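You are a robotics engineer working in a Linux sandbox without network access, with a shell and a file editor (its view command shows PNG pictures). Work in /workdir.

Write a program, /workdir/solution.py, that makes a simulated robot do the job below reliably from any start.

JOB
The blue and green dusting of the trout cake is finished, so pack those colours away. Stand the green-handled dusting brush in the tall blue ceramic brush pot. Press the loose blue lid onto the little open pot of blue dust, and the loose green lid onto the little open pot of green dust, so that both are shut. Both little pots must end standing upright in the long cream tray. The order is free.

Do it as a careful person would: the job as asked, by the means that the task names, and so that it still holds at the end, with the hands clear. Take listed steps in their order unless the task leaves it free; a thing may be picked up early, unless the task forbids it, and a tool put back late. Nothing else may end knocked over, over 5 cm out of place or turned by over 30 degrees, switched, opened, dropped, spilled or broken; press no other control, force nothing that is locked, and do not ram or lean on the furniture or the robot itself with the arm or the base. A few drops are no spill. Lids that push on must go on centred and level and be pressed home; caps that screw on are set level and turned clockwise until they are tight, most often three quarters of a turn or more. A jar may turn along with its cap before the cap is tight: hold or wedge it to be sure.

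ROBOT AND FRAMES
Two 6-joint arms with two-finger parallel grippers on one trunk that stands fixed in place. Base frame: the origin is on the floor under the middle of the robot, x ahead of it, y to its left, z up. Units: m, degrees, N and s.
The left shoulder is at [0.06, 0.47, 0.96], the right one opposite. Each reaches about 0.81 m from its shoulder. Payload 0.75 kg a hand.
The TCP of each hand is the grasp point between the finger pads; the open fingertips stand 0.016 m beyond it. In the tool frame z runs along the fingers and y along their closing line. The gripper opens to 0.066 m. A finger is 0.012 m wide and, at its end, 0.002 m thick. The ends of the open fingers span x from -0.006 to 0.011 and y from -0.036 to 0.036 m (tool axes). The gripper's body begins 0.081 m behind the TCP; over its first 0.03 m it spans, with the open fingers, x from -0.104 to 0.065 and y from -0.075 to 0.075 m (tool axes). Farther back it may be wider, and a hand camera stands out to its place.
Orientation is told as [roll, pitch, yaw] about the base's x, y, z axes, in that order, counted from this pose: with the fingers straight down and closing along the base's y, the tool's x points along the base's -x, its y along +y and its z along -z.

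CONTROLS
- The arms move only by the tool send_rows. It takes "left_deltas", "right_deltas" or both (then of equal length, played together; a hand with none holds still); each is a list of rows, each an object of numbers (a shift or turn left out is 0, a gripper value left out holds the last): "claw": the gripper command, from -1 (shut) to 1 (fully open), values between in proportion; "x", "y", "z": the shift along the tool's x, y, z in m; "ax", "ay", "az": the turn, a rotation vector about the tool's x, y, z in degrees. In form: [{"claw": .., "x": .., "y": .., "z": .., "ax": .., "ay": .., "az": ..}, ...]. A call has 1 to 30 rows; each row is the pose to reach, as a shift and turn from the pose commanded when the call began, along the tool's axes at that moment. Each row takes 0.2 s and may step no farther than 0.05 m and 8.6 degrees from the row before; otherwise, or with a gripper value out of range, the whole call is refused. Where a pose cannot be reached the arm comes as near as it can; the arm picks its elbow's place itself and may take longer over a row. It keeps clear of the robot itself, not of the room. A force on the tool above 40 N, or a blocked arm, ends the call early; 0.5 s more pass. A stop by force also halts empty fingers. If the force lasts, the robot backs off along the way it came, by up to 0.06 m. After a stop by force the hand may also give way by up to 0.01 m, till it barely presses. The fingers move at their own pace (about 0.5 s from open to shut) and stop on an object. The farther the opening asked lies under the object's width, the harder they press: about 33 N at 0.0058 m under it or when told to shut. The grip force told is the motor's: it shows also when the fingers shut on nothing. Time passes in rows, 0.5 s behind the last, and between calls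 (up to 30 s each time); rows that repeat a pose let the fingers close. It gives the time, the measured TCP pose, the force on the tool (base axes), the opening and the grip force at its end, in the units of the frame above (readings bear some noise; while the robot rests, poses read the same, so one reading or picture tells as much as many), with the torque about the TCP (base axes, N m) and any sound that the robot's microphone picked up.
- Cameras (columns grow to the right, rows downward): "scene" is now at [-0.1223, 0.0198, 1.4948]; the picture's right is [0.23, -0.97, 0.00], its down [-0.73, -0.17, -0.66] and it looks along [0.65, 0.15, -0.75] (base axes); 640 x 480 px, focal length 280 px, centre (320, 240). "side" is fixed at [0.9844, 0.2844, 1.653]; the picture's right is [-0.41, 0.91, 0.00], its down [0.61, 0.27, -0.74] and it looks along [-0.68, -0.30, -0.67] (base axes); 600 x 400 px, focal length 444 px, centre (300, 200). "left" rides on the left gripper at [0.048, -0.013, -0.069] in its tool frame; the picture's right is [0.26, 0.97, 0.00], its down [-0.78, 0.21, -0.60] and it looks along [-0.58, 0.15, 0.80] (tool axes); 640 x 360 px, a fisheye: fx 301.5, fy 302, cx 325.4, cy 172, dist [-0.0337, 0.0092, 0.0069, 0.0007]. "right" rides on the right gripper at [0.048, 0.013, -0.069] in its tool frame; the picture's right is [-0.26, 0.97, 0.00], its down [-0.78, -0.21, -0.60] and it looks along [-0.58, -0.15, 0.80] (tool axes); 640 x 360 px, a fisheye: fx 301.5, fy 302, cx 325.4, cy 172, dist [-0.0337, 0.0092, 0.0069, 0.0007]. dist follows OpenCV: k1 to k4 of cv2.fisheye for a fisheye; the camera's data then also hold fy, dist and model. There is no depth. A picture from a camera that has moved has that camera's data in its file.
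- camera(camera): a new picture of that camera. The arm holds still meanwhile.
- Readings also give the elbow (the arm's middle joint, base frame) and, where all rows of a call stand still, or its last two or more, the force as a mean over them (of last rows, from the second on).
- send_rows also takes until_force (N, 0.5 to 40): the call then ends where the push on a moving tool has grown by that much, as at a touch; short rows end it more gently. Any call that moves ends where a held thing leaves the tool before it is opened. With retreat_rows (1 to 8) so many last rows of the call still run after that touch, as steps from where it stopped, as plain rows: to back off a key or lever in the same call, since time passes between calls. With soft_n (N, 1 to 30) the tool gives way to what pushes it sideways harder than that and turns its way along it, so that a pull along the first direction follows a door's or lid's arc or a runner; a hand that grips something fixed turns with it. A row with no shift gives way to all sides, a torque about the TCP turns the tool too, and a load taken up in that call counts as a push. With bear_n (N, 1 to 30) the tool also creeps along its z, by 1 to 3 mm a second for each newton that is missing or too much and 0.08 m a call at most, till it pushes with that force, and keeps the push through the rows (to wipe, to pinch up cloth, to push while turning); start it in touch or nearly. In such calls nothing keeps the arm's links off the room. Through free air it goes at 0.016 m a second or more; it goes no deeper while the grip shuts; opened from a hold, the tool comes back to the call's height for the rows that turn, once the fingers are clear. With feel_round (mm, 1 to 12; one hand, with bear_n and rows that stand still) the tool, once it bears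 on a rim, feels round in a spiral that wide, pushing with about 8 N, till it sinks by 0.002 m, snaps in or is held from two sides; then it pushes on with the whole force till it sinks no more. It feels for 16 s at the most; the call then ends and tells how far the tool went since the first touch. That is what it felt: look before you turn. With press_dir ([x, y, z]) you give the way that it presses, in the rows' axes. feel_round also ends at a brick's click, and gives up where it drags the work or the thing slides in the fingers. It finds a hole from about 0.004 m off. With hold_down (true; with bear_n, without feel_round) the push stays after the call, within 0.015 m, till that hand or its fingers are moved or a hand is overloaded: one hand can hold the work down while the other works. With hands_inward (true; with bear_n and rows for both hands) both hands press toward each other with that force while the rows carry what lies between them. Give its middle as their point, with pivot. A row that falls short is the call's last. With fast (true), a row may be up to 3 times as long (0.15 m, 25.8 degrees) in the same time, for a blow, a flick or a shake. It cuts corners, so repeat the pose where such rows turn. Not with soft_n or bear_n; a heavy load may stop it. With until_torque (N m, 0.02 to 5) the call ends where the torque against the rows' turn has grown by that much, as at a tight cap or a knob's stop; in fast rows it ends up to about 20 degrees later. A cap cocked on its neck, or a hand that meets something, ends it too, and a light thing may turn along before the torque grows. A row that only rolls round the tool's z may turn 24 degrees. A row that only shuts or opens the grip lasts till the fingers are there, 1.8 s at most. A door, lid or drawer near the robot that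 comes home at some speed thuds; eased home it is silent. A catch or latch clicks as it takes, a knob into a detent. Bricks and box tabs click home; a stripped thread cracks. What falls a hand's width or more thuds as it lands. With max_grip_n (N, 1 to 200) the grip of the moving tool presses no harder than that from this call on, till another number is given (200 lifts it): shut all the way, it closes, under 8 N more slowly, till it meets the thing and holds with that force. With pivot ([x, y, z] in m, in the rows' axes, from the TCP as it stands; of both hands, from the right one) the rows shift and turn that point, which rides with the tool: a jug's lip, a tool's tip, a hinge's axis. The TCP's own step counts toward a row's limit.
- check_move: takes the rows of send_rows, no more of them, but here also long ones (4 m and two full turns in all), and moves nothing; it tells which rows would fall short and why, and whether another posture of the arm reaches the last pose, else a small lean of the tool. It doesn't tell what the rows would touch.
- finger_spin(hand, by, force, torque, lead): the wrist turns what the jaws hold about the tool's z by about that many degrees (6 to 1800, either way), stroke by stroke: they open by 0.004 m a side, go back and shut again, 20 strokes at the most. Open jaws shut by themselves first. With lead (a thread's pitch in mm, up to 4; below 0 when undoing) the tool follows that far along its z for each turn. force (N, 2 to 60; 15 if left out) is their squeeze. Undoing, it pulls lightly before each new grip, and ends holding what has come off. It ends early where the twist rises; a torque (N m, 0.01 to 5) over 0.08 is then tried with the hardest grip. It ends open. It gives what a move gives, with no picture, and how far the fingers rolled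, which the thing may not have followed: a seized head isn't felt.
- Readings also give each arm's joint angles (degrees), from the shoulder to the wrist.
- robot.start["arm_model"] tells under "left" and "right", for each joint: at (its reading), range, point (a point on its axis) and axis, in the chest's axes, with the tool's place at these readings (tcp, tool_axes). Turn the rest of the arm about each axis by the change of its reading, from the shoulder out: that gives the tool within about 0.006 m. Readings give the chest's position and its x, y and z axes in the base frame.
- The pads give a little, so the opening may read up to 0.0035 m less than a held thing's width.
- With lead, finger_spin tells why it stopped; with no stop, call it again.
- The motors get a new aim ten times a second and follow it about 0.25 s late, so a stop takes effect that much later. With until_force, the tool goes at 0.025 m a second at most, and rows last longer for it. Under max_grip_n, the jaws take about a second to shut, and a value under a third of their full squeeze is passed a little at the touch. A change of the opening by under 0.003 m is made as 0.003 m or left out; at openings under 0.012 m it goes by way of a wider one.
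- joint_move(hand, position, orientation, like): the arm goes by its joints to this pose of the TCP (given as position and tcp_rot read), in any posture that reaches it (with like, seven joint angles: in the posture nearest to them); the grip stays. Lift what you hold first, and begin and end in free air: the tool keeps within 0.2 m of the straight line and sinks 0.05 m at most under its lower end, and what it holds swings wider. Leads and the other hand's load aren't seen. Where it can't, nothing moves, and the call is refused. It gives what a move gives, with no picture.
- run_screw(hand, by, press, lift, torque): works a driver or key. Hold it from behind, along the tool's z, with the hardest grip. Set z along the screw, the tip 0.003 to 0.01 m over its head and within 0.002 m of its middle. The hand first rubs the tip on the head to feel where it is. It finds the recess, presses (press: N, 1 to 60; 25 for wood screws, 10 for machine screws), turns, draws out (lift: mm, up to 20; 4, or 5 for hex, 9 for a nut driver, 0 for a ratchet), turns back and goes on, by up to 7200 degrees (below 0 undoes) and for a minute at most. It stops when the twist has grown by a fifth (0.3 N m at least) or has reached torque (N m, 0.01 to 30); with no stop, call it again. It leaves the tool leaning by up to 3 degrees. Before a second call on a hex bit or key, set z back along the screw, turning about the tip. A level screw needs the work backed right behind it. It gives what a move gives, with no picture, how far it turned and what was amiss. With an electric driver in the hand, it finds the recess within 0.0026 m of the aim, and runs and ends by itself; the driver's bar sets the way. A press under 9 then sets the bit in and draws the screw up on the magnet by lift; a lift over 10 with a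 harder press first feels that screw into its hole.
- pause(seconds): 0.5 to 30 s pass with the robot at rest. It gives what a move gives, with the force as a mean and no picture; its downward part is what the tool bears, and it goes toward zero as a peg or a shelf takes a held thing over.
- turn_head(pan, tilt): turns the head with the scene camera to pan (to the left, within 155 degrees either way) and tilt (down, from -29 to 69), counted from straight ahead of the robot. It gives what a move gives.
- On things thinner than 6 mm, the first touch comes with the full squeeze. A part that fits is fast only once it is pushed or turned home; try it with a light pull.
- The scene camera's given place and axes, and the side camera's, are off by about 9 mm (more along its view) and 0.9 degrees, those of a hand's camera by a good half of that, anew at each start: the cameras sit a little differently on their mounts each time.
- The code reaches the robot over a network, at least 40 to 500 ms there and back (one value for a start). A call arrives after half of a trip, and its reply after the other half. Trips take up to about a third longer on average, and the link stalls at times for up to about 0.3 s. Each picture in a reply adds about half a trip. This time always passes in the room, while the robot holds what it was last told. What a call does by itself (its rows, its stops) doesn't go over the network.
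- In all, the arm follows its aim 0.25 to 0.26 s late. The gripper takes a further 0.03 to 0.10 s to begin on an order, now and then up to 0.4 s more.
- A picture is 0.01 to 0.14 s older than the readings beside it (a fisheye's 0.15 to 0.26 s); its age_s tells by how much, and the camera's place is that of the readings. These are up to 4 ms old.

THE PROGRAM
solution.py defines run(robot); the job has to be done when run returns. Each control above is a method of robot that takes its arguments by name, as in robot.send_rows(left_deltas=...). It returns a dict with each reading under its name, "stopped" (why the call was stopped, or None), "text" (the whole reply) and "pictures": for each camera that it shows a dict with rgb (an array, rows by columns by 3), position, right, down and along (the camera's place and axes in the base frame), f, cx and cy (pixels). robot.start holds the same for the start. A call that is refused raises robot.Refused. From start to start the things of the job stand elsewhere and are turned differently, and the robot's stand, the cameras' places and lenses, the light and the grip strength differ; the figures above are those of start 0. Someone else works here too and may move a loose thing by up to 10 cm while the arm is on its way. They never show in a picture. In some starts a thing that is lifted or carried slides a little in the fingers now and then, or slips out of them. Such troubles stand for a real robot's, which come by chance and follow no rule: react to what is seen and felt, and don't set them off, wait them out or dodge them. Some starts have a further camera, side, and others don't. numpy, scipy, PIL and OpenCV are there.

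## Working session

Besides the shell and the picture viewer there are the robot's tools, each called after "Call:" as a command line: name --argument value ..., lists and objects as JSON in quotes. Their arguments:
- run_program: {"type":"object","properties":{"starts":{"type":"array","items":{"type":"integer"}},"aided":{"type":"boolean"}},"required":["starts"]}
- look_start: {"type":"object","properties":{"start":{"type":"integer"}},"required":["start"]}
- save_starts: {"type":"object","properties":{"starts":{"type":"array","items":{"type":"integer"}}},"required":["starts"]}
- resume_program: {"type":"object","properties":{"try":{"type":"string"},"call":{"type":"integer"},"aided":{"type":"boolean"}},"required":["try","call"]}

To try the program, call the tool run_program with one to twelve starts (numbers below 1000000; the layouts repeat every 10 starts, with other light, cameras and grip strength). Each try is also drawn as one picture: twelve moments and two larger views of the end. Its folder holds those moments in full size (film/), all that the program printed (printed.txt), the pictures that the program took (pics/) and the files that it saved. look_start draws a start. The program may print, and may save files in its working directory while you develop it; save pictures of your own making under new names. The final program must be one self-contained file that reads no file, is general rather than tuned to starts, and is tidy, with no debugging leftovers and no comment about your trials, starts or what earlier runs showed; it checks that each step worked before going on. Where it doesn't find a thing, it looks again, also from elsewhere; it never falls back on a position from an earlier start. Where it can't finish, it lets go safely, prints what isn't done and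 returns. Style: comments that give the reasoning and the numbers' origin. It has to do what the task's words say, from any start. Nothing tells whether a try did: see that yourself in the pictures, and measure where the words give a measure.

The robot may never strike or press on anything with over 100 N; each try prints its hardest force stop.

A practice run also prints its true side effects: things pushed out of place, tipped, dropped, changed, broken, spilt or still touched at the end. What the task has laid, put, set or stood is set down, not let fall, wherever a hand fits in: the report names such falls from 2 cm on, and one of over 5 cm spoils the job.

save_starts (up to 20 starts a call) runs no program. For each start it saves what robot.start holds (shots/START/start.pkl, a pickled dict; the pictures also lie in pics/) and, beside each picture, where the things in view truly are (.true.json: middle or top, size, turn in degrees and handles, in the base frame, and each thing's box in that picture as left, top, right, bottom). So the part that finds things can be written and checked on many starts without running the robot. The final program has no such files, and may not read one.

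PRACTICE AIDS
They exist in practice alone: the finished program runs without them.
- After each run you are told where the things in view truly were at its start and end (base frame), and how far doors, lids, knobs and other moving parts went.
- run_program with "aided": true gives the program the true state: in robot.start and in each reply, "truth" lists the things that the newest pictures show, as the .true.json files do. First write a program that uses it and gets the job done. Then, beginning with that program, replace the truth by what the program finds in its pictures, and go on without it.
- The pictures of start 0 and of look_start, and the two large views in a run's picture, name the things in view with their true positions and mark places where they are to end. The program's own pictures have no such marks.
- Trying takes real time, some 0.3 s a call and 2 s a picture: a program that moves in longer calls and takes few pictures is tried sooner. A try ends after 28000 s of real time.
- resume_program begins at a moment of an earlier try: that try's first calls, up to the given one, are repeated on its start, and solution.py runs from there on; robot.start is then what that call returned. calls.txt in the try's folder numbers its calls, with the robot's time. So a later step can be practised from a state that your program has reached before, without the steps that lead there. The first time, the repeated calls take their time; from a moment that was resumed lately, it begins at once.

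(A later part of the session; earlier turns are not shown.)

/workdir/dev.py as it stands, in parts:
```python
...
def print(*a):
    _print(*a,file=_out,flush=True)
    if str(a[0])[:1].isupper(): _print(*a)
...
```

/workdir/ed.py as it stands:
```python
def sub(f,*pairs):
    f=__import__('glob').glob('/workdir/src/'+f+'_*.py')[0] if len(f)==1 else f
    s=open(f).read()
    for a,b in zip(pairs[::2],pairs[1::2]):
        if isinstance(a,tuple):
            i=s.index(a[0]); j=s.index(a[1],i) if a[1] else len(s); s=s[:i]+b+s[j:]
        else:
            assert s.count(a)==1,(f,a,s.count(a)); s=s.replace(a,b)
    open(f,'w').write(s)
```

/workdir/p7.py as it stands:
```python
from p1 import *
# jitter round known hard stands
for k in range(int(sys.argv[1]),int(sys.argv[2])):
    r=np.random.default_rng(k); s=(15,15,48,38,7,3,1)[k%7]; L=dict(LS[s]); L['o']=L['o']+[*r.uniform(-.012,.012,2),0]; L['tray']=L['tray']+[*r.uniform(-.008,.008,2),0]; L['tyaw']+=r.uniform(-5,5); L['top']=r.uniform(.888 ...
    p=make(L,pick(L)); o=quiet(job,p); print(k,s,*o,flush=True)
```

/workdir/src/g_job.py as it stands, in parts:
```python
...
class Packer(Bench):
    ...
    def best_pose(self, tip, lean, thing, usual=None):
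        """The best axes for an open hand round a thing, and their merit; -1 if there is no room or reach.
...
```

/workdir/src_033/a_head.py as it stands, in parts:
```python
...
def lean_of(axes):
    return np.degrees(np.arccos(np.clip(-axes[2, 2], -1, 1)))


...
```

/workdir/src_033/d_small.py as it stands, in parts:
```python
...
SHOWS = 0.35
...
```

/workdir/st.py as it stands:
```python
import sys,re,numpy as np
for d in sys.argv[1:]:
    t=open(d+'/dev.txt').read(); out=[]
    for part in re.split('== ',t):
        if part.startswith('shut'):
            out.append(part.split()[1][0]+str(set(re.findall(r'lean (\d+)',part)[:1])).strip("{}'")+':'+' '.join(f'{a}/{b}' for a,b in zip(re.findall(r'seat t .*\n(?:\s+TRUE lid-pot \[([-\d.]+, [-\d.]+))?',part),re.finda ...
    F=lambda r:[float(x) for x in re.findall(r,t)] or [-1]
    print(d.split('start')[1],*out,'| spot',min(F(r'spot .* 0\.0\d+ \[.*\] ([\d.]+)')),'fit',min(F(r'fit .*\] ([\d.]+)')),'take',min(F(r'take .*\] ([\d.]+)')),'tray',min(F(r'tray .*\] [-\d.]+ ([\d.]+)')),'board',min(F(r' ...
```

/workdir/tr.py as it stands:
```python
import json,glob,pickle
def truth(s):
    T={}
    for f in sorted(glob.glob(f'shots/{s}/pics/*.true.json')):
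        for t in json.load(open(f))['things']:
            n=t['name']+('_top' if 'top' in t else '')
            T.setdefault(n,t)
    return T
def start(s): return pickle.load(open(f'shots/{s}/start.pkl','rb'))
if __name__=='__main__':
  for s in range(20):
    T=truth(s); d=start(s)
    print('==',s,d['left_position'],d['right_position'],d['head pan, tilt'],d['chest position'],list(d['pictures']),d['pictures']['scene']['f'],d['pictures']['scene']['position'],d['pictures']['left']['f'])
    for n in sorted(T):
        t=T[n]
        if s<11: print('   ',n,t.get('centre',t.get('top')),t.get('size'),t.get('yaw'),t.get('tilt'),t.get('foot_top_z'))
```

Call:
run_program --starts '[95,98,55,15]'

```text
start 95: the program ran to its end; ended at 508 s after 225 calls; force stops 0; side effects: none; picture: runs/034_start95/film.png
truly, at the start (base frame, m): dusting brush middle [0.34, 0.115, 0.898], turned 10.0 degrees; brush pot middle [0.36, -0.021, 0.944], turned 97.0 degrees; blue dust pot middle [0.576, 0.172, 0.954], turned 64.0 degrees; pot tray top [0.62, 0.108, 0.895], turned -34.0 degrees; green dust pot middle [0.529, 0.253, 0.954], turned 38.0 degrees; green pot lid middle [0.474, 0.279, 0.942], turned 97.0 degrees; trout cake middle [0.546, 0.406, 0.98], turned 122.0 degrees; pink dust pot middle [0.416, -0.291, 0.906], turned 117.0 degrees; wooden turntable middle [0.508, 0.424, 0.919], turned to -0.0 degrees (shut 0.0, open 360.0); cake board middle [0.557, 0.409, 0.934], turned 122.0 degrees; blue pot lid middle [0.592, 0.223, 0.942], turned 97.0 degrees; work sheet middle [0.492, -0.257, 0.892], its own corners [[0.672, -0.427, 0.893], [0.597, -0.034, 0.892], [0.312, -0.088, 0.892], [0.387, -0.481, 0.892]], 100% lying open; mixing dish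 middle [0.545, -0.236, 0.899], turned 97.0 degrees; pink pot lid middle [0.446, -0.162, 0.895], turned 97.0 degrees
truly, at the end (base frame, m): dusting brush middle [0.38, -0.026, 0.99], turned -103.0 degrees; brush pot middle [0.36, -0.022, 0.944], turned 96.0 degrees; blue dust pot middle [0.685, 0.074, 0.91], turned 62.0 degrees; pot tray top [0.62, 0.108, 0.895], turned -34.0 degrees; green dust pot middle [0.636, 0.085, 0.91], turned 30.0 degrees; trout cake middle [0.546, 0.406, 0.98], turned 123.0 degrees; wooden turntable middle [0.508, 0.424, 0.919], turned to 1.3 degrees (shut 0.0, open 360.0); pink dust pot middle [0.416, -0.291, 0.906], turned 117.0 degrees; cake board middle [0.557, 0.41, 0.934], turned 123.0 degrees; work sheet middle [0.492, -0.257, 0.892], its own corners [[0.672, -0.427, 0.893], [0.597, -0.034, 0.892], [0.312, -0.088, 0.892], [0.387, -0.481, 0.892]], 100% lying open; black dust pot middle [0.252, 0.797, 0.906], turned 97.0 degrees; mixing dish middle [0.545, -0.236, 0.899], turned 97.0 degrees; pink pot lid middle [0.446, -0.162, 0.895], turned 97.0 degrees
truly, parts that move: wooden turntable turns from 0 (shut) to 360 (open) degrees: -0 at the start, -0 to 1.5 on the way, 1.3 at the end
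Both pots are shut and stand in the tray; the brush stands in its pot.

start 98: the program ran to its end; ended at 461 s after 242 calls; force stops 0; side effects: none; picture: runs/034_start98/film.png
truly, at the start (base frame, m): dusting brush middle [0.324, -0.157, 0.916], turned -3.0 degrees; brush pot middle [0.391, -0.277, 0.962], turned -115.0 degrees; blue dust pot middle [0.567, -0.151, 0.972], turned 51.0 degrees; pot tray top [0.582, -0.206, 0.912], turned 157.0 degrees; green dust pot middle [0.538, -0.061, 0.972], turned 25.0 degrees; black pot lid middle [0.384, 0.529, 0.937], turned 84.0 degrees; black dust pot middle [0.384, 0.529, 0.924], turned 84.0 degrees; yellow pot lid middle [0.393, 0.618, 0.937], turned 84.0 degrees; yellow dust pot middle [0.393, 0.618, 0.924], turned 84.0 degrees; white pot lid middle [0.401, 0.698, 0.937], turned 84.0 degrees; flat brush middle [0.389, -0.401, 0.913], turned -90.0 degrees; white dust pot middle [0.401, 0.698, 0.924], turned 84.0 degrees; green pot lid middle [0.491, -0.024, 0.96], turned 84.0 degrees; pink pot lid middle [0.368, -0.449, 0.912], turned 84.0 degrees; water glass middle [0.57, 0.581, 0.947], turned 84.0 degrees; teal pot lid middle [0.409, 0.777, 0.937], turned 84.0 degrees
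truly, at the end (base frame, m): dusting brush middle [0.403, -0.26, 1.007], turned -23.0 degrees; brush pot middle [0.391, -0.277, 0.962], turned -115.0 degrees; blue dust pot middle [0.656, -0.219, 0.928], turned 42.0 degrees; pot tray top [0.582, -0.206, 0.912], turned 157.0 degrees; green dust pot middle [0.61, -0.237, 0.928], turned 8.0 degrees; black pot lid middle [0.384, 0.529, 0.937], turned 84.0 degrees; pink dust pot middle [0.311, -0.569, 0.924], turned 104.0 degrees; black dust pot middle [0.384, 0.529, 0.924], turned 84.0 degrees; pink pot lid middle [0.368, -0.449, 0.912], turned 84.0 degrees; yellow pot lid middle [0.393, 0.618, 0.937], turned 84.0 degrees; flat brush middle [0.389, -0.401, 0.913], turned -90.0 degrees; work sheet middle [0.393, -0.552, 0.91], its own corners [[0.533, -0.756, 0.91], [0.544, -0.357, 0.91], [0.254, -0.348, 0.91], [0.243, -0.748, 0.91]], 100% lying open; yellow dust pot middle [0.393, 0.618, 0.924], turned 84.0 degrees; mixing dish middle [0.45, -0.543, 0.917], turned 84.0 degrees; white pot lid middle [0.401, 0.698, 0.937], turned 84.0 degrees; white dust pot middle [0.401, 0.698, 0.924], turned 84.0 degrees
truly, parts that move: wooden turntable turns from 0 (shut) to 360 (open) degrees: -0 at the start, -0.6 to 0.4 on the way, -0.5 at the end
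Both pots are shut and stand in the tray; the brush stands in its pot.

start 55: the program ran to its end; ended at 410 s after 223 calls; force stops 0; side effects: none; picture: runs/034_start55/film.png
truly, at the start (base frame, m): dusting brush middle [0.34, 0.115, 0.901], turned 10.0 degrees; brush pot middle [0.36, -0.021, 0.947], turned 97.0 degrees; blue dust pot middle [0.576, 0.172, 0.957], turned 64.0 degrees; pot tray top [0.62, 0.108, 0.898], turned -34.0 degrees; green dust pot middle [0.529, 0.253, 0.957], turned 38.0 degrees; green pot lid middle [0.474, 0.279, 0.945], turned 97.0 degrees; pink dust pot middle [0.416, -0.291, 0.909], turned 117.0 degrees; trout cake middle [0.546, 0.406, 0.983], turned 122.0 degrees; wooden turntable middle [0.508, 0.424, 0.922], turned to -0.0 degrees (shut 0.0, open 360.0); cake board middle [0.557, 0.409, 0.937], turned 122.0 degrees; work sheet middle [0.492, -0.257, 0.895], its own corners [[0.672, -0.427, 0.896], [0.597, -0.034, 0.895], [0.312, -0.088, 0.895], [0.387, -0.481, 0.895]], 100% lying open; blue pot lid middle [0.592, 0.223, 0.945], turned 97.0 degrees; mixing dish middle [0.545, -0.236, 0.902], turned 97.0 degrees; pink pot lid middle [0.446, -0.162, 0.898], turned 97.0 degrees
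truly, at the end (base frame, m): dusting brush middle [0.381, -0.024, 0.992], turned -105.0 degrees; brush pot middle [0.36, -0.023, 0.947], turned 96.0 degrees; blue dust pot middle [0.605, 0.092, 0.913], turned 40.0 degrees; pot tray top [0.62, 0.108, 0.898], turned -34.0 degrees; green dust pot middle [0.655, 0.087, 0.913], turned 31.0 degrees; trout cake middle [0.546, 0.407, 0.983], turned 123.0 degrees; wooden turntable middle [0.508, 0.424, 0.922], turned to 1.6 degrees (shut 0.0, open 360.0); pink dust pot middle [0.416, -0.291, 0.909], turned 117.0 degrees; cake board middle [0.558, 0.41, 0.937], turned 123.0 degrees; work sheet middle [0.492, -0.257, 0.895], its own corners [[0.672, -0.427, 0.896], [0.597, -0.034, 0.895], [0.312, -0.088, 0.895], [0.387, -0.481, 0.895]], 100% lying open; black dust pot middle [0.252, 0.797, 0.909], turned 97.0 degrees; mixing dish middle [0.545, -0.236, 0.902], turned 97.0 degrees; pink pot lid middle [0.446, -0.162, 0.898], turned 97.0 degrees
truly, parts that move: wooden turntable turns from 0 (shut) to 360 (open) degrees: -0 at the start, -0 to 1.6 on the way, 1.6 at the end
Both pots are shut and stand in the tray; the brush stands in its pot.

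start 15: the program ran to its end; ended at 425 s after 232 calls; force stops 0; side effects: none; picture: runs/034_start15/film.png
truly, at the start (base frame, m): dusting brush middle [0.34, 0.115, 0.897], turned 10.0 degrees; brush pot middle [0.36, -0.021, 0.943], turned 97.0 degrees; blue dust pot middle [0.576, 0.172, 0.953], turned 64.0 degrees; pot tray top [0.62, 0.108, 0.894], turned -34.0 degrees; green dust pot middle [0.529, 0.253, 0.953], turned 38.0 degrees; green pot lid middle [0.474, 0.279, 0.941], turned 97.0 degrees; pink dust pot middle [0.416, -0.291, 0.905], turned 117.0 degrees; trout cake middle [0.546, 0.406, 0.979], turned 122.0 degrees; wooden turntable middle [0.508, 0.424, 0.918], turned to -0.0 degrees (shut 0.0, open 360.0); cake board middle [0.557, 0.409, 0.933], turned 122.0 degrees; work sheet middle [0.492, -0.257, 0.891], its own corners [[0.672, -0.427, 0.892], [0.597, -0.034, 0.891], [0.312, -0.088, 0.891], [0.387, -0.481, 0.891]], 100% lying open; blue pot lid middle [0.592, 0.223, 0.941], turned 97.0 degrees; mixing dish middle [0.545, -0.236, 0.898], turned 97.0 degrees; pink pot lid middle [0.446, -0.162, 0.894], turned 97.0 degrees
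truly, at the end (base frame, m): dusting brush middle [0.381, -0.026, 0.989], turned -104.0 degrees; brush pot middle [0.36, -0.023, 0.943], turned 97.0 degrees; blue dust pot middle [0.668, 0.064, 0.909], turned 73.0 degrees; pot tray top [0.62, 0.108, 0.894], turned -34.0 degrees; green dust pot middle [0.613, 0.081, 0.909], turned 19.0 degrees; trout cake middle [0.546, 0.407, 0.979], turned 124.0 degrees; wooden turntable middle [0.508, 0.424, 0.918], turned to 2.3 degrees (shut 0.0, open 360.0); pink dust pot middle [0.416, -0.291, 0.905], turned 117.0 degrees; cake board middle [0.558, 0.411, 0.933], turned 124.0 degrees; work sheet middle [0.492, -0.257, 0.891], its own corners [[0.672, -0.427, 0.892], [0.597, -0.034, 0.891], [0.312, -0.088, 0.891], [0.387, -0.481, 0.891]], 100% lying open; black dust pot middle [0.252, 0.797, 0.905], turned 97.0 degrees; mixing dish middle [0.545, -0.236, 0.898], turned 97.0 degrees; pink pot lid middle [0.446, -0.162, 0.894], turned 97.0 degrees
truly, parts that move: wooden turntable turns from 0 (shut) to 360 (open) degrees: -0 at the start, -0 to 2.4 on the way, 2.3 at the end
Both pots are shut and stand in the tray; the brush stands in its pot.
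```

```bash
cd /workdir && python3 st.py runs/034_start*; for s in 95 15; do sed -n '/== stow blue/,/== stand_brush/p' runs/034_start$s/dev.txt | cut -c1-170; done; grep -h 'take the' runs/034_start98/dev.txt
```

```text
15 g10:/28.7 /26.2 p25 b23:/26.0 p14 | spot 0.49 fit 0.78 take 0.77 tray 0.48 board 0.34 jar 0.43 brush 0.92 [(4), (525), (557)] touch 5
55 g10:/26.0 p20 b22:/26.0 p14 | spot 0.56 fit 0.77 take 0.81 tray 0.48 board 0.29 jar 0.39 brush 0.92 [(24), (560), (619)] touch 5
95 g11:/25.9 p20 b23:/26.0 p25 | spot 0.49 fit 0.78 take 0.74 tray 0.38 board 0.22 jar 0.35 brush 0.92 [(230), (573), (553)] touch 5
98 g34:/25.8 p20 b35:/28.2 /27.9 /25.9 p14 | spot 0.58 fit 0.73 take 0.54 tray 0.48 board 0.27 jar 0.04 brush 0.92 [(468), (632), (579)] touch 5
== stow blue 315.0
board [554.7, 411.6, 941.3] 123.125 0.23
tray [618.3, 109.0, 906.3] 147.0 0.51 view 53
  known [618.3, 109.0, 906.3] 147.0 0.51
  spot the green shut pot 0.008 [633.2, 83.4, 896.3] 0.72
  spot the blue shut pot 0.03 [579.0, 172.1, 941.3] 0.61
  fit the blue shut pot [580.1, 173.5, 941.7] 0.8 view 56
plan [682.0, 74.8, 896.3] [2.6, 14.5] [58]
take the blue shut pot [3.7, 0.6, 0.0] 0.74 view 59
down t 358.8 [0.4, 0.2, 22.9] D [-0.2, -0.4, -0.2, 0.6, -0.3, -0.9] F [1.0, -3.0, 5.0] w 0.041 0.0
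grip t 360.5 [0.0, 0.0, 0.0] D [-0.1, -0.3, -0.1, -0.4, 0.0, 0.9] F [-3.0, 1.0, 4.0] w 0.0322 33.2
held [19.2, 0.0, 11.6] [19.6, -0.3, 10.8] 0.65 lean 58 view 60
   touch [1.0, -0.7, 1.5] 3.0
set t 372.9 [1.1, -0.0, 1.6] D [0.1, -0.3, -0.2, -0.5, -0.1, 0.5] F [-9.0, 7.0, 6.0] w 0.0322 33.1
  spot the blue shut pot 0.03 [686.0, 70.8, 896.3] 0.61
  fit the blue shut pot [682.7, 74.1, 898.4] 0.78 view 61
== stand_brush 392.9
== stow blue 263.2
board [553.8, 410.7, 941.1] 124.125 0.35
tray [620.1, 107.1, 906.1] 147.0 0.61 view 55
  known [620.1, 107.1, 906.1] 147.0 0.61
  spot the green shut pot 0.008 [610.1, 80.6, 896.1] 0.71
  spot the blue shut pot 0.03 [583.6, 172.9, 941.1] 0.78
  fit the blue shut pot [583.4, 173.6, 941.8] 0.84 view 58
plan [663.9, 64.4, 896.1] [4.2, 24.5] [54]
take the blue shut pot [4.0, -0.4, -0.0] 0.77 view 61
down t 300.6 [0.2, -0.1, 20.7] D [-0.3, -0.5, -0.2, 1.7, -0.4, -1.9] F [-3.0, 0.0, 5.0] w 0.0409 0.0
grip t 302.1 [0.0, 0.0, 0.0] D [-0.1, -0.5, -0.2, 0.7, 0.1, -0.5] F [-2.0, -1.0, 4.0] w 0.0326 32.3
held [17.3, -0.0, 11.5] [17.2, -0.1, 11.4] 0.71 lean 54 view 62
   touch [1.2, -0.2, 1.8] 3.0
set t 312.7 [0.6, 0.5, 1.8] D [-0.0, -0.5, -0.3, -0.0, -0.2, 0.2] F [-19.0, 17.0, 1.0] w 0.0326 33.4
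  spot the blue shut pot 0.03 [667.9, 60.4, 896.1] 0.65
  fit the blue shut pot [664.9, 63.8, 898.4] 0.81 view 63
== stand_brush 328.5
take the green lid [-0.2, -0.4, -0.0] 0.91 view 27
take the green shut pot [-1.1, -0.2, -0.0] 0.54 view 38
take the blue lid [-0.7, -0.3, 0.0] 0.68 view 49
take the blue shut pot [-0.6, -0.2, -0.0] 0.67 view 66
```

View /workdir/runs/034_start95/film.png

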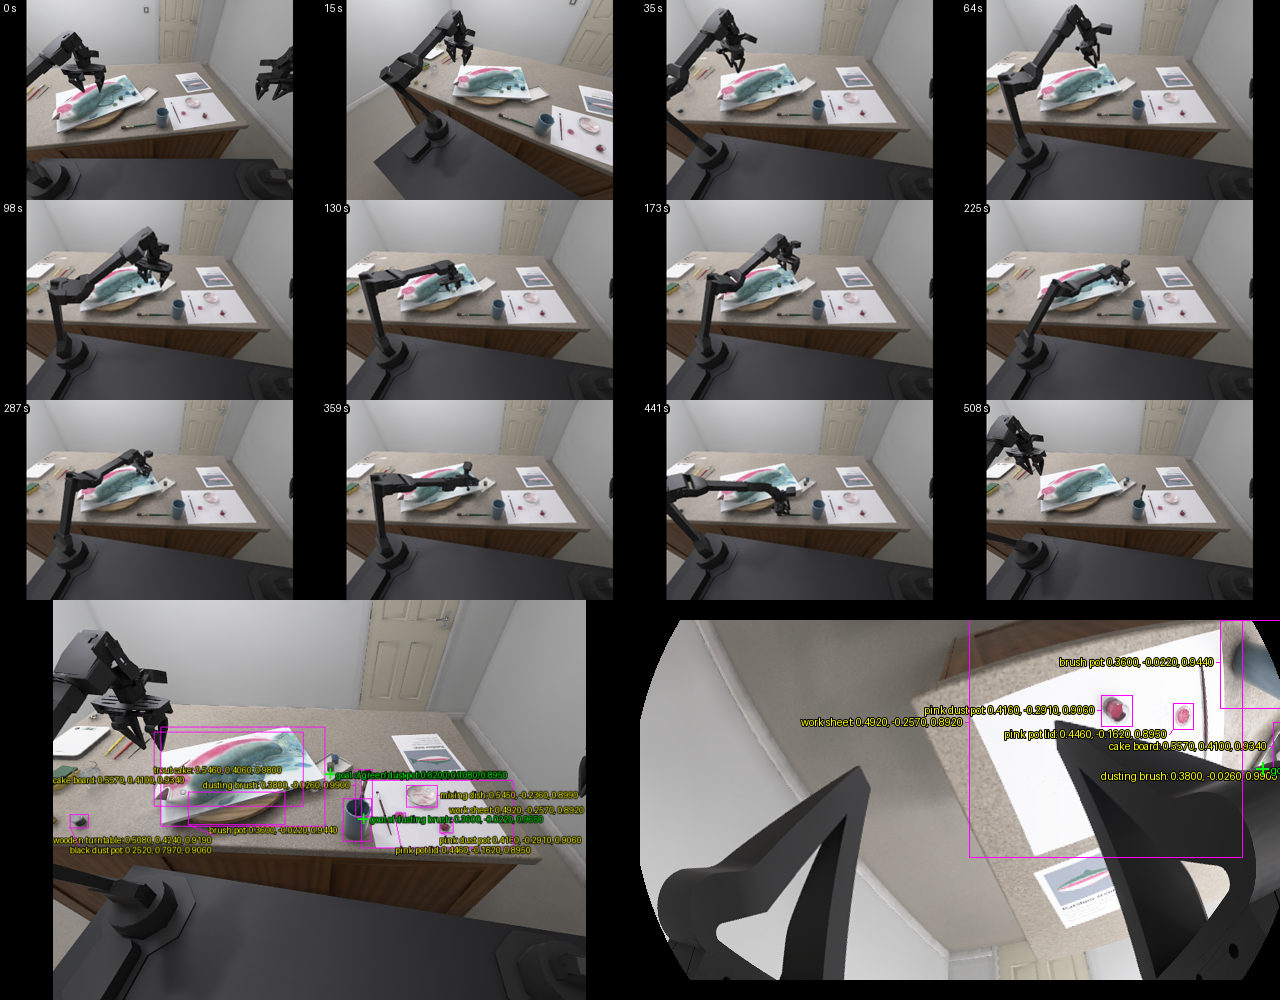

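Call:
save_starts --starts '[400,401,402,403,404,405,406,407,408,409,410,411,412,413,414,415,416,417,418,419]'

```text
shots/400: start.pkl, pics/000_scene.true.json, pics/000_right.true.json, pics/000_left.true.json, pics/000_side.true.json
shots/401: start.pkl, pics/000_scene.true.json, pics/000_right.true.json, pics/000_left.true.json, pics/000_side.true.json
shots/402: start.pkl, pics/000_scene.true.json, pics/000_right.true.json, pics/000_left.true.json, pics/000_side.true.json
shots/403: start.pkl, pics/000_scene.true.json, pics/000_right.true.json, pics/000_left.true.json, pics/000_side.true.json
shots/404: start.pkl, pics/000_scene.true.json, pics/000_right.true.json, pics/000_left.true.json, pics/000_side.true.json
shots/405: start.pkl, pics/000_scene.true.json, pics/000_right.true.json, pics/000_left.true.json, pics/000_side.true.json
shots/406: start.pkl, pics/000_scene.true.json, pics/000_right.true.json, pics/000_left.true.json, pics/000_side.true.json
shots/407: start.pkl, pics/000_scene.true.json, pics/000_right.true.json, pics/000_left.true.json, pics/000_side.true.json
shots/408: start.pkl, pics/000_scene.true.json, pics/000_right.true.json, pics/000_left.true.json, pics/000_side.true.json
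shots/409: start.pkl, pics/000_scene.true.json, pics/000_right.true.json, pics/000_left.true.json, pics/000_side.true.json
shots/410: start.pkl, pics/000_scene.true.json, pics/000_right.true.json, pics/000_left.true.json, pics/000_side.true.json
shots/411: start.pkl, pics/000_scene.true.json, pics/000_right.true.json, pics/000_left.true.json, pics/000_side.true.json
shots/412: start.pkl, pics/000_scene.true.json, pics/000_right.true.json, pics/000_left.true.json, pics/000_side.true.json
shots/413: start.pkl, pics/000_scene.true.json, pics/000_right.true.json, pics/000_left.true.json, pics/000_side.true.json
shots/414: start.pkl, pics/000_scene.true.json, pics/000_right.true.json, pics/000_left.true.json, pics/000_side.true.json
shots/415: start.pkl, pics/000_scene.true.json, pics/000_right.true.json, pics/000_left.true.json, pics/000_side.true.json
shots/416: start.pkl, pics/000_scene.true.json, pics/000_right.true.json, pics/000_left.true.json, pics/000_side.true.json
shots/417: start.pkl, pics/000_scene.true.json, pics/000_right.true.json, pics/000_left.true.json, pics/000_side.true.json
shots/418: start.pkl, pics/000_scene.true.json, pics/000_right.true.json, pics/000_left.true.json, pics/000_side.true.json
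shots/419: start.pkl, pics/000_scene.true.json, pics/000_right.true.json, pics/000_left.true.json, pics/000_side.true.json
```

Call:
save_starts --starts '[420,421,422,423,424,425,426,427,428,429,430,431,432,433,434,435,436,437,438,439]'

```text
shots/420: start.pkl, pics/000_scene.true.json, pics/000_right.true.json, pics/000_left.true.json, pics/000_side.true.json
shots/421: start.pkl, pics/000_scene.true.json, pics/000_right.true.json, pics/000_left.true.json, pics/000_side.true.json
shots/422: start.pkl, pics/000_scene.true.json, pics/000_right.true.json, pics/000_left.true.json, pics/000_side.true.json
shots/423: start.pkl, pics/000_scene.true.json, pics/000_right.true.json, pics/000_left.true.json, pics/000_side.true.json
shots/424: start.pkl, pics/000_scene.true.json, pics/000_right.true.json, pics/000_left.true.json, pics/000_side.true.json
shots/425: start.pkl, pics/000_scene.true.json, pics/000_right.true.json, pics/000_left.true.json, pics/000_side.true.json
shots/426: start.pkl, pics/000_scene.true.json, pics/000_right.true.json, pics/000_left.true.json, pics/000_side.true.json
shots/427: start.pkl, pics/000_scene.true.json, pics/000_right.true.json, pics/000_left.true.json, pics/000_side.true.json
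shots/428: start.pkl, pics/000_scene.true.json, pics/000_right.true.json, pics/000_left.true.json, pics/000_side.true.json
shots/429: start.pkl, pics/000_scene.true.json, pics/000_right.true.json, pics/000_left.true.json, pics/000_side.true.json
shots/430: start.pkl, pics/000_scene.true.json, pics/000_right.true.json, pics/000_left.true.json, pics/000_side.true.json
shots/431: start.pkl, pics/000_scene.true.json, pics/000_right.true.json, pics/000_left.true.json, pics/000_side.true.json
shots/432: start.pkl, pics/000_scene.true.json, pics/000_right.true.json, pics/000_left.true.json, pics/000_side.true.json
shots/433: start.pkl, pics/000_scene.true.json, pics/000_right.true.json, pics/000_left.true.json, pics/000_side.true.json
shots/434: start.pkl, pics/000_scene.true.json, pics/000_right.true.json, pics/000_left.true.json, pics/000_side.true.json
shots/435: start.pkl, pics/000_scene.true.json, pics/000_right.true.json, pics/000_left.true.json, pics/000_side.true.json
shots/436: start.pkl, pics/000_scene.true.json, pics/000_right.true.json, pics/000_left.true.json, pics/000_side.true.json
shots/437: start.pkl, pics/000_scene.true.json, pics/000_right.true.json, pics/000_left.true.json, pics/000_side.true.json
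shots/438: start.pkl, pics/000_scene.true.json, pics/000_right.true.json, pics/000_left.true.json, pics/000_side.true.json
shots/439: start.pkl, pics/000_scene.true.json, pics/000_right.true.json, pics/000_left.true.json, pics/000_side.true.json
```

```bash
cd /workdir && cat > w3.py <<'E'
import os,collections,numpy as np
from tr import truth
D=collections.defaultdict(list)
for s in sorted(int(x) for x in os.listdir('shots')):
    T=truth(s); g=lambda n:tuple(np.round(T[n].get('centre',T[n].get('top'))[:2],2).tolist()) if n in T else None
    D[(s%10,g('brush pot'))].append(s)
for k in sorted(D,key=str): print(k,D[k])
E
python3 w3.py
```

```text
(0, (0.38, 0.03)) [0, 10, 40, 50, 60, 70, 400, 410, 420, 430]
(1, (0.45, 0.06)) [1, 11, 41, 51, 61, 71, 401, 411, 421, 431]
(2, (0.32, -0.69)) [2, 12, 42, 52, 62, 72, 82, 92, 102, 112, 122, 402, 412, 422, 432]
(3, (0.39, -0.0)) [3, 13, 43, 53, 63, 403, 413, 423, 433]
(4, (0.34, 0.07)) [4, 14, 44, 54, 64, 74, 404, 414, 424, 434]
(5, (0.35, 0.08)) [5, 45, 65, 405, 415, 425, 435]
(5, (0.36, -0.02)) [15, 55]
(6, (0.36, 0.02)) [56, 66, 406, 416]
(6, (0.41, 0.07)) [6, 16, 46, 76, 426, 436]
(7, (0.34, -0.67)) [417]
(7, (0.42, 0.08)) [7, 17, 47, 57, 67, 77, 87, 407, 427, 437]
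(8, (0.39, -0.28)) [8, 18, 58, 68, 78, 88, 98, 108, 118, 128, 138, 148, 158, 168, 178, 188, 198, 218, 228, 238, 408, 418, 428, 438]
(8, (0.42, 0.02)) [48, 208]
(9, (0.35, 0.02)) [9, 19, 49, 59, 69, 79, 409, 419, 429, 439]
```

Call:
save_starts --starts '[447,457,467,477,487,497,507,517,527,537,443,453,463,473,483,493,503,513,523,533]'

```text
shots/447: start.pkl, pics/000_scene.true.json, pics/000_right.true.json, pics/000_left.true.json, pics/000_side.true.json
shots/457: start.pkl, pics/000_scene.true.json, pics/000_right.true.json, pics/000_left.true.json, pics/000_side.true.json
shots/467: start.pkl, pics/000_scene.true.json, pics/000_right.true.json, pics/000_left.true.json, pics/000_side.true.json
shots/477: start.pkl, pics/000_scene.true.json, pics/000_right.true.json, pics/000_left.true.json, pics/000_side.true.json
shots/487: start.pkl, pics/000_scene.true.json, pics/000_right.true.json, pics/000_left.true.json, pics/000_side.true.json
shots/497: start.pkl, pics/000_scene.true.json, pics/000_right.true.json, pics/000_left.true.json, pics/000_side.true.json
shots/507: start.pkl, pics/000_scene.true.json, pics/000_right.true.json, pics/000_left.true.json, pics/000_side.true.json
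shots/517: start.pkl, pics/000_scene.true.json, pics/000_right.true.json, pics/000_left.true.json, pics/000_side.true.json
shots/527: start.pkl, pics/000_scene.true.json, pics/000_right.true.json, pics/000_left.true.json, pics/000_side.true.json
shots/537: start.pkl, pics/000_scene.true.json, pics/000_right.true.json, pics/000_left.true.json, pics/000_side.true.json
shots/443: start.pkl, pics/000_scene.true.json, pics/000_right.true.json, pics/000_left.true.json, pics/000_side.true.json
shots/453: start.pkl, pics/000_scene.true.json, pics/000_right.true.json, pics/000_left.true.json, pics/000_side.true.json
shots/463: start.pkl, pics/000_scene.true.json, pics/000_right.true.json, pics/000_left.true.json, pics/000_side.true.json
shots/473: start.pkl, pics/000_scene.true.json, pics/000_right.true.json, pics/000_left.true.json, pics/000_side.true.json
shots/483: start.pkl, pics/000_scene.true.json, pics/000_right.true.json, pics/000_left.true.json, pics/000_side.true.json
shots/493: start.pkl, pics/000_scene.true.json, pics/000_right.true.json, pics/000_left.true.json, pics/000_side.true.json
shots/503: start.pkl, pics/000_scene.true.json, pics/000_right.true.json, pics/000_left.true.json, pics/000_side.true.json
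shots/513: start.pkl, pics/000_scene.true.json, pics/000_right.true.json, pics/000_left.true.json, pics/000_side.true.json
shots/523: start.pkl, pics/000_scene.true.json, pics/000_right.true.json, pics/000_left.true.json, pics/000_side.true.json
shots/533: start.pkl, pics/000_scene.true.json, pics/000_right.true.json, pics/000_left.true.json, pics/000_side.true.json
```

Call:
save_starts --starts '[441,451,461,471,481,491,501,511,521,531,449,459,469,479,489,499,509,519,529,539]'

```text
shots/441: start.pkl, pics/000_scene.true.json, pics/000_right.true.json, pics/000_left.true.json, pics/000_side.true.json
shots/451: start.pkl, pics/000_scene.true.json, pics/000_right.true.json, pics/000_left.true.json, pics/000_side.true.json
shots/461: start.pkl, pics/000_scene.true.json, pics/000_right.true.json, pics/000_left.true.json, pics/000_side.true.json
shots/471: start.pkl, pics/000_scene.true.json, pics/000_right.true.json, pics/000_left.true.json, pics/000_side.true.json
shots/481: start.pkl, pics/000_scene.true.json, pics/000_right.true.json, pics/000_left.true.json, pics/000_side.true.json
shots/491: start.pkl, pics/000_scene.true.json, pics/000_right.true.json, pics/000_left.true.json, pics/000_side.true.json
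shots/501: start.pkl, pics/000_scene.true.json, pics/000_right.true.json, pics/000_left.true.json, pics/000_side.true.json
shots/511: start.pkl, pics/000_scene.true.json, pics/000_right.true.json, pics/000_left.true.json, pics/000_side.true.json
shots/521: start.pkl, pics/000_scene.true.json, pics/000_right.true.json, pics/000_left.true.json, pics/000_side.true.json
shots/531: start.pkl, pics/000_scene.true.json, pics/000_right.true.json, pics/000_left.true.json, pics/000_side.true.json
shots/449: start.pkl, pics/000_scene.true.json, pics/000_right.true.json, pics/000_left.true.json, pics/000_side.true.json
shots/459: start.pkl, pics/000_scene.true.json, pics/000_right.true.json, pics/000_left.true.json, pics/000_side.true.json
shots/469: start.pkl, pics/000_scene.true.json, pics/000_right.true.json, pics/000_left.true.json, pics/000_side.true.json
shots/479: start.pkl, pics/000_scene.true.json, pics/000_right.true.json, pics/000_left.true.json, pics/000_side.true.json
shots/489: start.pkl, pics/000_scene.true.json, pics/000_right.true.json, pics/000_left.true.json, pics/000_side.true.json
shots/499: start.pkl, pics/000_scene.true.json, pics/000_right.true.json, pics/000_left.true.json, pics/000_side.true.json
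shots/509: start.pkl, pics/000_scene.true.json, pics/000_right.true.json, pics/000_left.true.json, pics/000_side.true.json
shots/519: start.pkl, pics/000_scene.true.json, pics/000_right.true.json, pics/000_left.true.json, pics/000_side.true.json
shots/529: start.pkl, pics/000_scene.true.json, pics/000_right.true.json, pics/000_left.true.json, pics/000_side.true.json
shots/539: start.pkl, pics/000_scene.true.json, pics/000_right.true.json, pics/000_left.true.json, pics/000_side.true.json
```

Call:
save_starts --starts '[445,455,465,475,485,495,505,515,525,535,446,456,466,476,486,496,506,516,526,536]'

```text
shots/445: start.pkl, pics/000_scene.true.json, pics/000_right.true.json, pics/000_left.true.json, pics/000_side.true.json
shots/455: start.pkl, pics/000_scene.true.json, pics/000_right.true.json, pics/000_left.true.json, pics/000_side.true.json
shots/465: start.pkl, pics/000_scene.true.json, pics/000_right.true.json, pics/000_left.true.json, pics/000_side.true.json
shots/475: start.pkl, pics/000_scene.true.json, pics/000_right.true.json, pics/000_left.true.json, pics/000_side.true.json
shots/485: start.pkl, pics/000_scene.true.json, pics/000_right.true.json, pics/000_left.true.json, pics/000_side.true.json
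shots/495: start.pkl, pics/000_scene.true.json, pics/000_right.true.json, pics/000_left.true.json, pics/000_side.true.json
shots/505: start.pkl, pics/000_scene.true.json, pics/000_right.true.json, pics/000_left.true.json, pics/000_side.true.json
shots/515: start.pkl, pics/000_scene.true.json, pics/000_right.true.json, pics/000_left.true.json, pics/000_side.true.json
shots/525: start.pkl, pics/000_scene.true.json, pics/000_right.true.json, pics/000_left.true.json, pics/000_side.true.json
shots/535: start.pkl, pics/000_scene.true.json, pics/000_right.true.json, pics/000_left.true.json, pics/000_side.true.json
shots/446: start.pkl, pics/000_scene.true.json, pics/000_right.true.json, pics/000_left.true.json, pics/000_side.true.json
shots/456: start.pkl, pics/000_scene.true.json, pics/000_right.true.json, pics/000_left.true.json, pics/000_side.true.json
shots/466: start.pkl, pics/000_scene.true.json, pics/000_right.true.json, pics/000_left.true.json, pics/000_side.true.json
shots/476: start.pkl, pics/000_scene.true.json, pics/000_right.true.json, pics/000_left.true.json, pics/000_side.true.json
shots/486: start.pkl, pics/000_scene.true.json, pics/000_right.true.json, pics/000_left.true.json, pics/000_side.true.json
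shots/496: start.pkl, pics/000_scene.true.json, pics/000_right.true.json, pics/000_left.true.json, pics/000_side.true.json
shots/506: start.pkl, pics/000_scene.true.json, pics/000_right.true.json, pics/000_left.true.json, pics/000_side.true.json
shots/516: start.pkl, pics/000_scene.true.json, pics/000_right.true.json, pics/000_left.true.json, pics/000_side.true.json
shots/526: start.pkl, pics/000_scene.true.json, pics/000_right.true.json, pics/000_left.true.json, pics/000_side.true.json
shots/536: start.pkl, pics/000_scene.true.json, pics/000_right.true.json, pics/000_left.true.json, pics/000_side.true.json
```

Call:
save_starts --starts '[440,450,460,470,480,490,500,442,452,462,472,482,492,444,454,464,474,484,494,504]'

```text
shots/440: start.pkl, pics/000_scene.true.json, pics/000_right.true.json, pics/000_left.true.json, pics/000_side.true.json
shots/450: start.pkl, pics/000_scene.true.json, pics/000_right.true.json, pics/000_left.true.json, pics/000_side.true.json
shots/460: start.pkl, pics/000_scene.true.json, pics/000_right.true.json, pics/000_left.true.json, pics/000_side.true.json
shots/470: start.pkl, pics/000_scene.true.json, pics/000_right.true.json, pics/000_left.true.json, pics/000_side.true.json
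shots/480: start.pkl, pics/000_scene.true.json, pics/000_right.true.json, pics/000_left.true.json, pics/000_side.true.json
shots/490: start.pkl, pics/000_scene.true.json, pics/000_right.true.json, pics/000_left.true.json, pics/000_side.true.json
shots/500: start.pkl, pics/000_scene.true.json, pics/000_right.true.json, pics/000_left.true.json, pics/000_side.true.json
shots/442: start.pkl, pics/000_scene.true.json, pics/000_right.true.json, pics/000_left.true.json, pics/000_side.true.json
shots/452: start.pkl, pics/000_scene.true.json, pics/000_right.true.json, pics/000_left.true.json, pics/000_side.true.json
shots/462: start.pkl, pics/000_scene.true.json, pics/000_right.true.json, pics/000_left.true.json, pics/000_side.true.json
shots/472: start.pkl, pics/000_scene.true.json, pics/000_right.true.json, pics/000_left.true.json, pics/000_side.true.json
shots/482: start.pkl, pics/000_scene.true.json, pics/000_right.true.json, pics/000_left.true.json, pics/000_side.true.json
shots/492: start.pkl, pics/000_scene.true.json, pics/000_right.true.json, pics/000_left.true.json, pics/000_side.true.json
shots/444: start.pkl, pics/000_scene.true.json, pics/000_right.true.json, pics/000_left.true.json, pics/000_side.true.json
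shots/454: start.pkl, pics/000_scene.true.json, pics/000_right.true.json, pics/000_left.true.json, pics/000_side.true.json
shots/464: start.pkl, pics/000_scene.true.json, pics/000_right.true.json, pics/000_left.true.json, pics/000_side.true.json
shots/474: start.pkl, pics/000_scene.true.json, pics/000_right.true.json, pics/000_left.true.json, pics/000_side.true.json
shots/484: start.pkl, pics/000_scene.true.json, pics/000_right.true.json, pics/000_left.true.json, pics/000_side.true.json
shots/494: start.pkl, pics/000_scene.true.json, pics/000_right.true.json, pics/000_left.true.json, pics/000_side.true.json
shots/504: start.pkl, pics/000_scene.true.json, pics/000_right.true.json, pics/000_left.true.json, pics/000_side.true.json
```

```bash
cd /workdir && python3 w3.py | cut -c1-220
```

```text
(0, (0.38, 0.03)) [0, 10, 40, 50, 60, 70, 400, 410, 420, 430, 440, 450, 460, 470, 480, 490, 500]
(1, (0.45, 0.06)) [1, 11, 41, 51, 61, 71, 401, 411, 421, 431, 441, 451, 461, 471, 481, 491, 501, 511, 521, 531]
(2, (0.32, -0.69)) [2, 12, 42, 52, 62, 72, 82, 92, 102, 112, 122, 402, 412, 422, 432, 442, 452, 462, 472, 482, 492]
(3, (0.39, -0.0)) [3, 13, 43, 53, 63, 403, 413, 423, 433, 443, 453, 463, 473, 483, 493, 503, 513, 523, 533]
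(4, (0.34, 0.07)) [4, 14, 44, 54, 64, 74, 404, 414, 424, 434, 444, 454, 464, 474, 484, 494, 504]
(5, (0.35, 0.08)) [5, 45, 65, 405, 415, 425, 435, 455, 485, 495, 505, 525]
(5, (0.36, -0.02)) [15, 55, 445, 465, 515, 535]
(5, (0.4, 0.03)) [475]
(6, (0.36, 0.02)) [56, 66, 406, 416, 446, 496]
(6, (0.41, 0.07)) [6, 16, 46, 76, 426, 436, 456, 466, 476, 486, 506, 516, 526, 536]
(7, (0.34, -0.67)) [417, 517, 537]
(7, (0.42, 0.08)) [7, 17, 47, 57, 67, 77, 87, 407, 427, 437, 447, 457, 467, 477, 487, 497, 507, 527]
(8, (0.39, -0.28)) [8, 18, 58, 68, 78, 88, 98, 108, 118, 128, 138, 148, 158, 168, 178, 188, 198, 218, 228, 238, 408, 418, 428, 438]
(8, (0.42, 0.02)) [48, 208]
(9, (0.35, 0.02)) [9, 19, 49, 59, 69, 79, 409, 419, 429, 439, 449, 459, 469, 479, 489, 499, 509, 519, 529, 539]
```

```bash
cd /workdir && cat > /tmp/e.py <<'E'
import sys; sys.path.insert(0,'/workdir')
from ed import sub
sub('g',('        The worse end counts most','        if all(plan[0] == -1'),'''        The worse end counts most. A degree of lean costs as much as lean_cost (m) of room; beyond FLAT, 5 times that.
        """
        starts = [(lean, *self.best_pose(source, lean, thing, usual_yaw)) for lean in range(10, 59, 4)]
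        plans = []
        for target in targets:
            plan = -1, None, None
            for lean, start, at_source in starts:
                cost = lean_cost * (lean + 4 * max(lean - FLAT, 0))
                if 0.8 * start + 0.002 - cost > max(plan[0], -0.5):  # else no end could make it the best
                    end, at_target = self.best_pose(target, lean, thing)
                    merit = 0.8 * min(start, end) + 0.2 * max(start, end) - cost
                    if at_target is not None and merit > plan[0]:
                        plan = merit, at_source, at_target
            plans.append(plan)
''','''        # Beyond this lean the camera sees a held lid almost edge-on, which tells less than where it lay.
        return (foot - arm.tip) @ arm.axes if share > SHOWS and lean_of(arm.axes) < 48 else self.held
''','''        # A view that is almost edge-on tells less than where the thing lay.
        return (foot - arm.tip) @ arm.axes if share > SHOWS and lean_of(arm.axes) < FLAT else self.held
''','''TRIES = 3
''','''FLAT = 48           # beyond this lean the wrist is nearly straight, and the camera sees a lid almost edge-on
TRIES = 3
''')
E
python3 /tmp/e.py; ./mk; sed -i 's/s=(15,15,48,38,7,3,1)\[k%7\]/s=(15,15,15,48,38,15,15)[k%7]/' p7.py; (python3 p7.py 0 10 > /tmp/a.txt & python3 p7.py 21 31 > /tmp/b.txt; wait); cat /tmp/a.txt /tmp/b.txt | sort -k2,2n -s
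```

```text
1693 solution.py
0 15 ('L', 10, 0, 9.8) ('S', 38, 9.1, 668, 12) ('L', 26, -36, 3.7) ('S', 46, 5.9, 708, 36) (1, 30)
1 15 ('L', 10, 0, 9.8) ('S', 42, 12.9, 701, 36) ('L', 22, -36, 3.6) ('S', 34, 10.7, 658, 12) (1, 30)
2 15 ('L', 10, 0, 9.8) ('S', 42, 9.2, 696, 30) ('L', 22, -35, 3.3) ('S', 34, 7.2, 660, 12) (1, 30)
5 15 ('L', 10, 0, 9.8) ('S', 42, 10.9, 701, 30) ('L', 22, -34, 3.1) ('S', 34, 8.0, 663, 12) (1, 30)
6 15 ('L', 10, 0, 9.8) ('S', 38, 9.6, 672, 12) ('L', 22, -36, 3.8) ('S', 46, 5.9, 711, 36) (1, 30)
7 15 ('L', 10, 0, 9.8) ('S', 38, 10.2, 680, 30) ('L', 22, -32, 2.7) ('S', 54, 8.3, 735, 20) (1, 30)
8 15 ('L', 10, 0, 9.8) ('S', 34, 12.4, 664, 12) ('L', 18, -44, 6.3) ('S', 50, 11.6, 724, 12) (1, 30)
9 15 ('L', 10, 0, 9.8) ('S', 46, 5.9, 712, 36) ('L', 26, -37, 4.0) ('S', 38, 5.2, 671, 12) (1, 30)
21 15 ('L', 10, 0, 9.8) ('S', 38, 9.5, 672, 12) ('L', 22, -34, 3.3) ('S', 46, 5.6, 708, 24) (1, 30)
22 15 ('L', 10, 0, 9.8) ('S', 38, 9.1, 669, 12) ('L', 22, -47, 4.8) ('S', 46, 5.5, 710, 36) (1, 30)
23 15 ('L', 10, 0, 9.8) ('S', 38, 9.7, 667, 12) ('L', 22, -34, 3.0) ('S', 54, 11.8, 733, 18) (1, 30)
26 15 ('L', 10, 0, 9.8) ('S', 38, 9.1, 670, 12) ('L', 22, -36, 3.8) ('S', 46, 5.9, 711, 36) (1, 30)
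27 15 ('L', 10, 0, 9.8) ('S', 38, 9.3, 670, 12) ('L', 22, -33, 3.0) ('S', 46, 5.3, 711, 36) (1, 30)
28 15 ('L', 10, 0, 9.8) ('S', 42, 11.1, 702, 30) ('L', 22, -36, 3.6) ('S', 34, 7.7, 664, 12) (1, 30)
29 15 ('L', 10, 0, 9.8) ('S', 42, 12.9, 702, 30) ('L', 18, -45, 5.7) ('S', 30, 9.9, 658, 12) (1, 30)
30 15 ('L', 10, 0, 9.8) ('S', 34, 9.9, 663, 12) ('L', 22, -35, 3.4) ('S', 46, 5.9, 710, 32) (1, 30)
4 38 ('L', 50, 9, 9.2) ('S', 50, 17.5, 703, 24) ('L', 58, 40, 5.1) ('S', 42, 15.6, 653, 18) (1, 10)
25 38 ('L', 46, 0, 9.3) ('S', 42, 18.9, 673, 20) ('L', 46, 29, 4.8) ('S', 34, 12.3, 625, 18) (1, 20)
3 48 ('L', 10, 0, 9.8) ('S', 42, 3.9, 678, 6) ('L', 26, -35, 3.2) ('S', 46, 1.7, 711, 24) (1, 30)
24 48 ('L', 10, 0, 9.8) ('S', 46, 4.4, 711, 6) ('L', 30, -36, 3.8) ('S', 38, 3.5, 665, 6) (1, 30)
```

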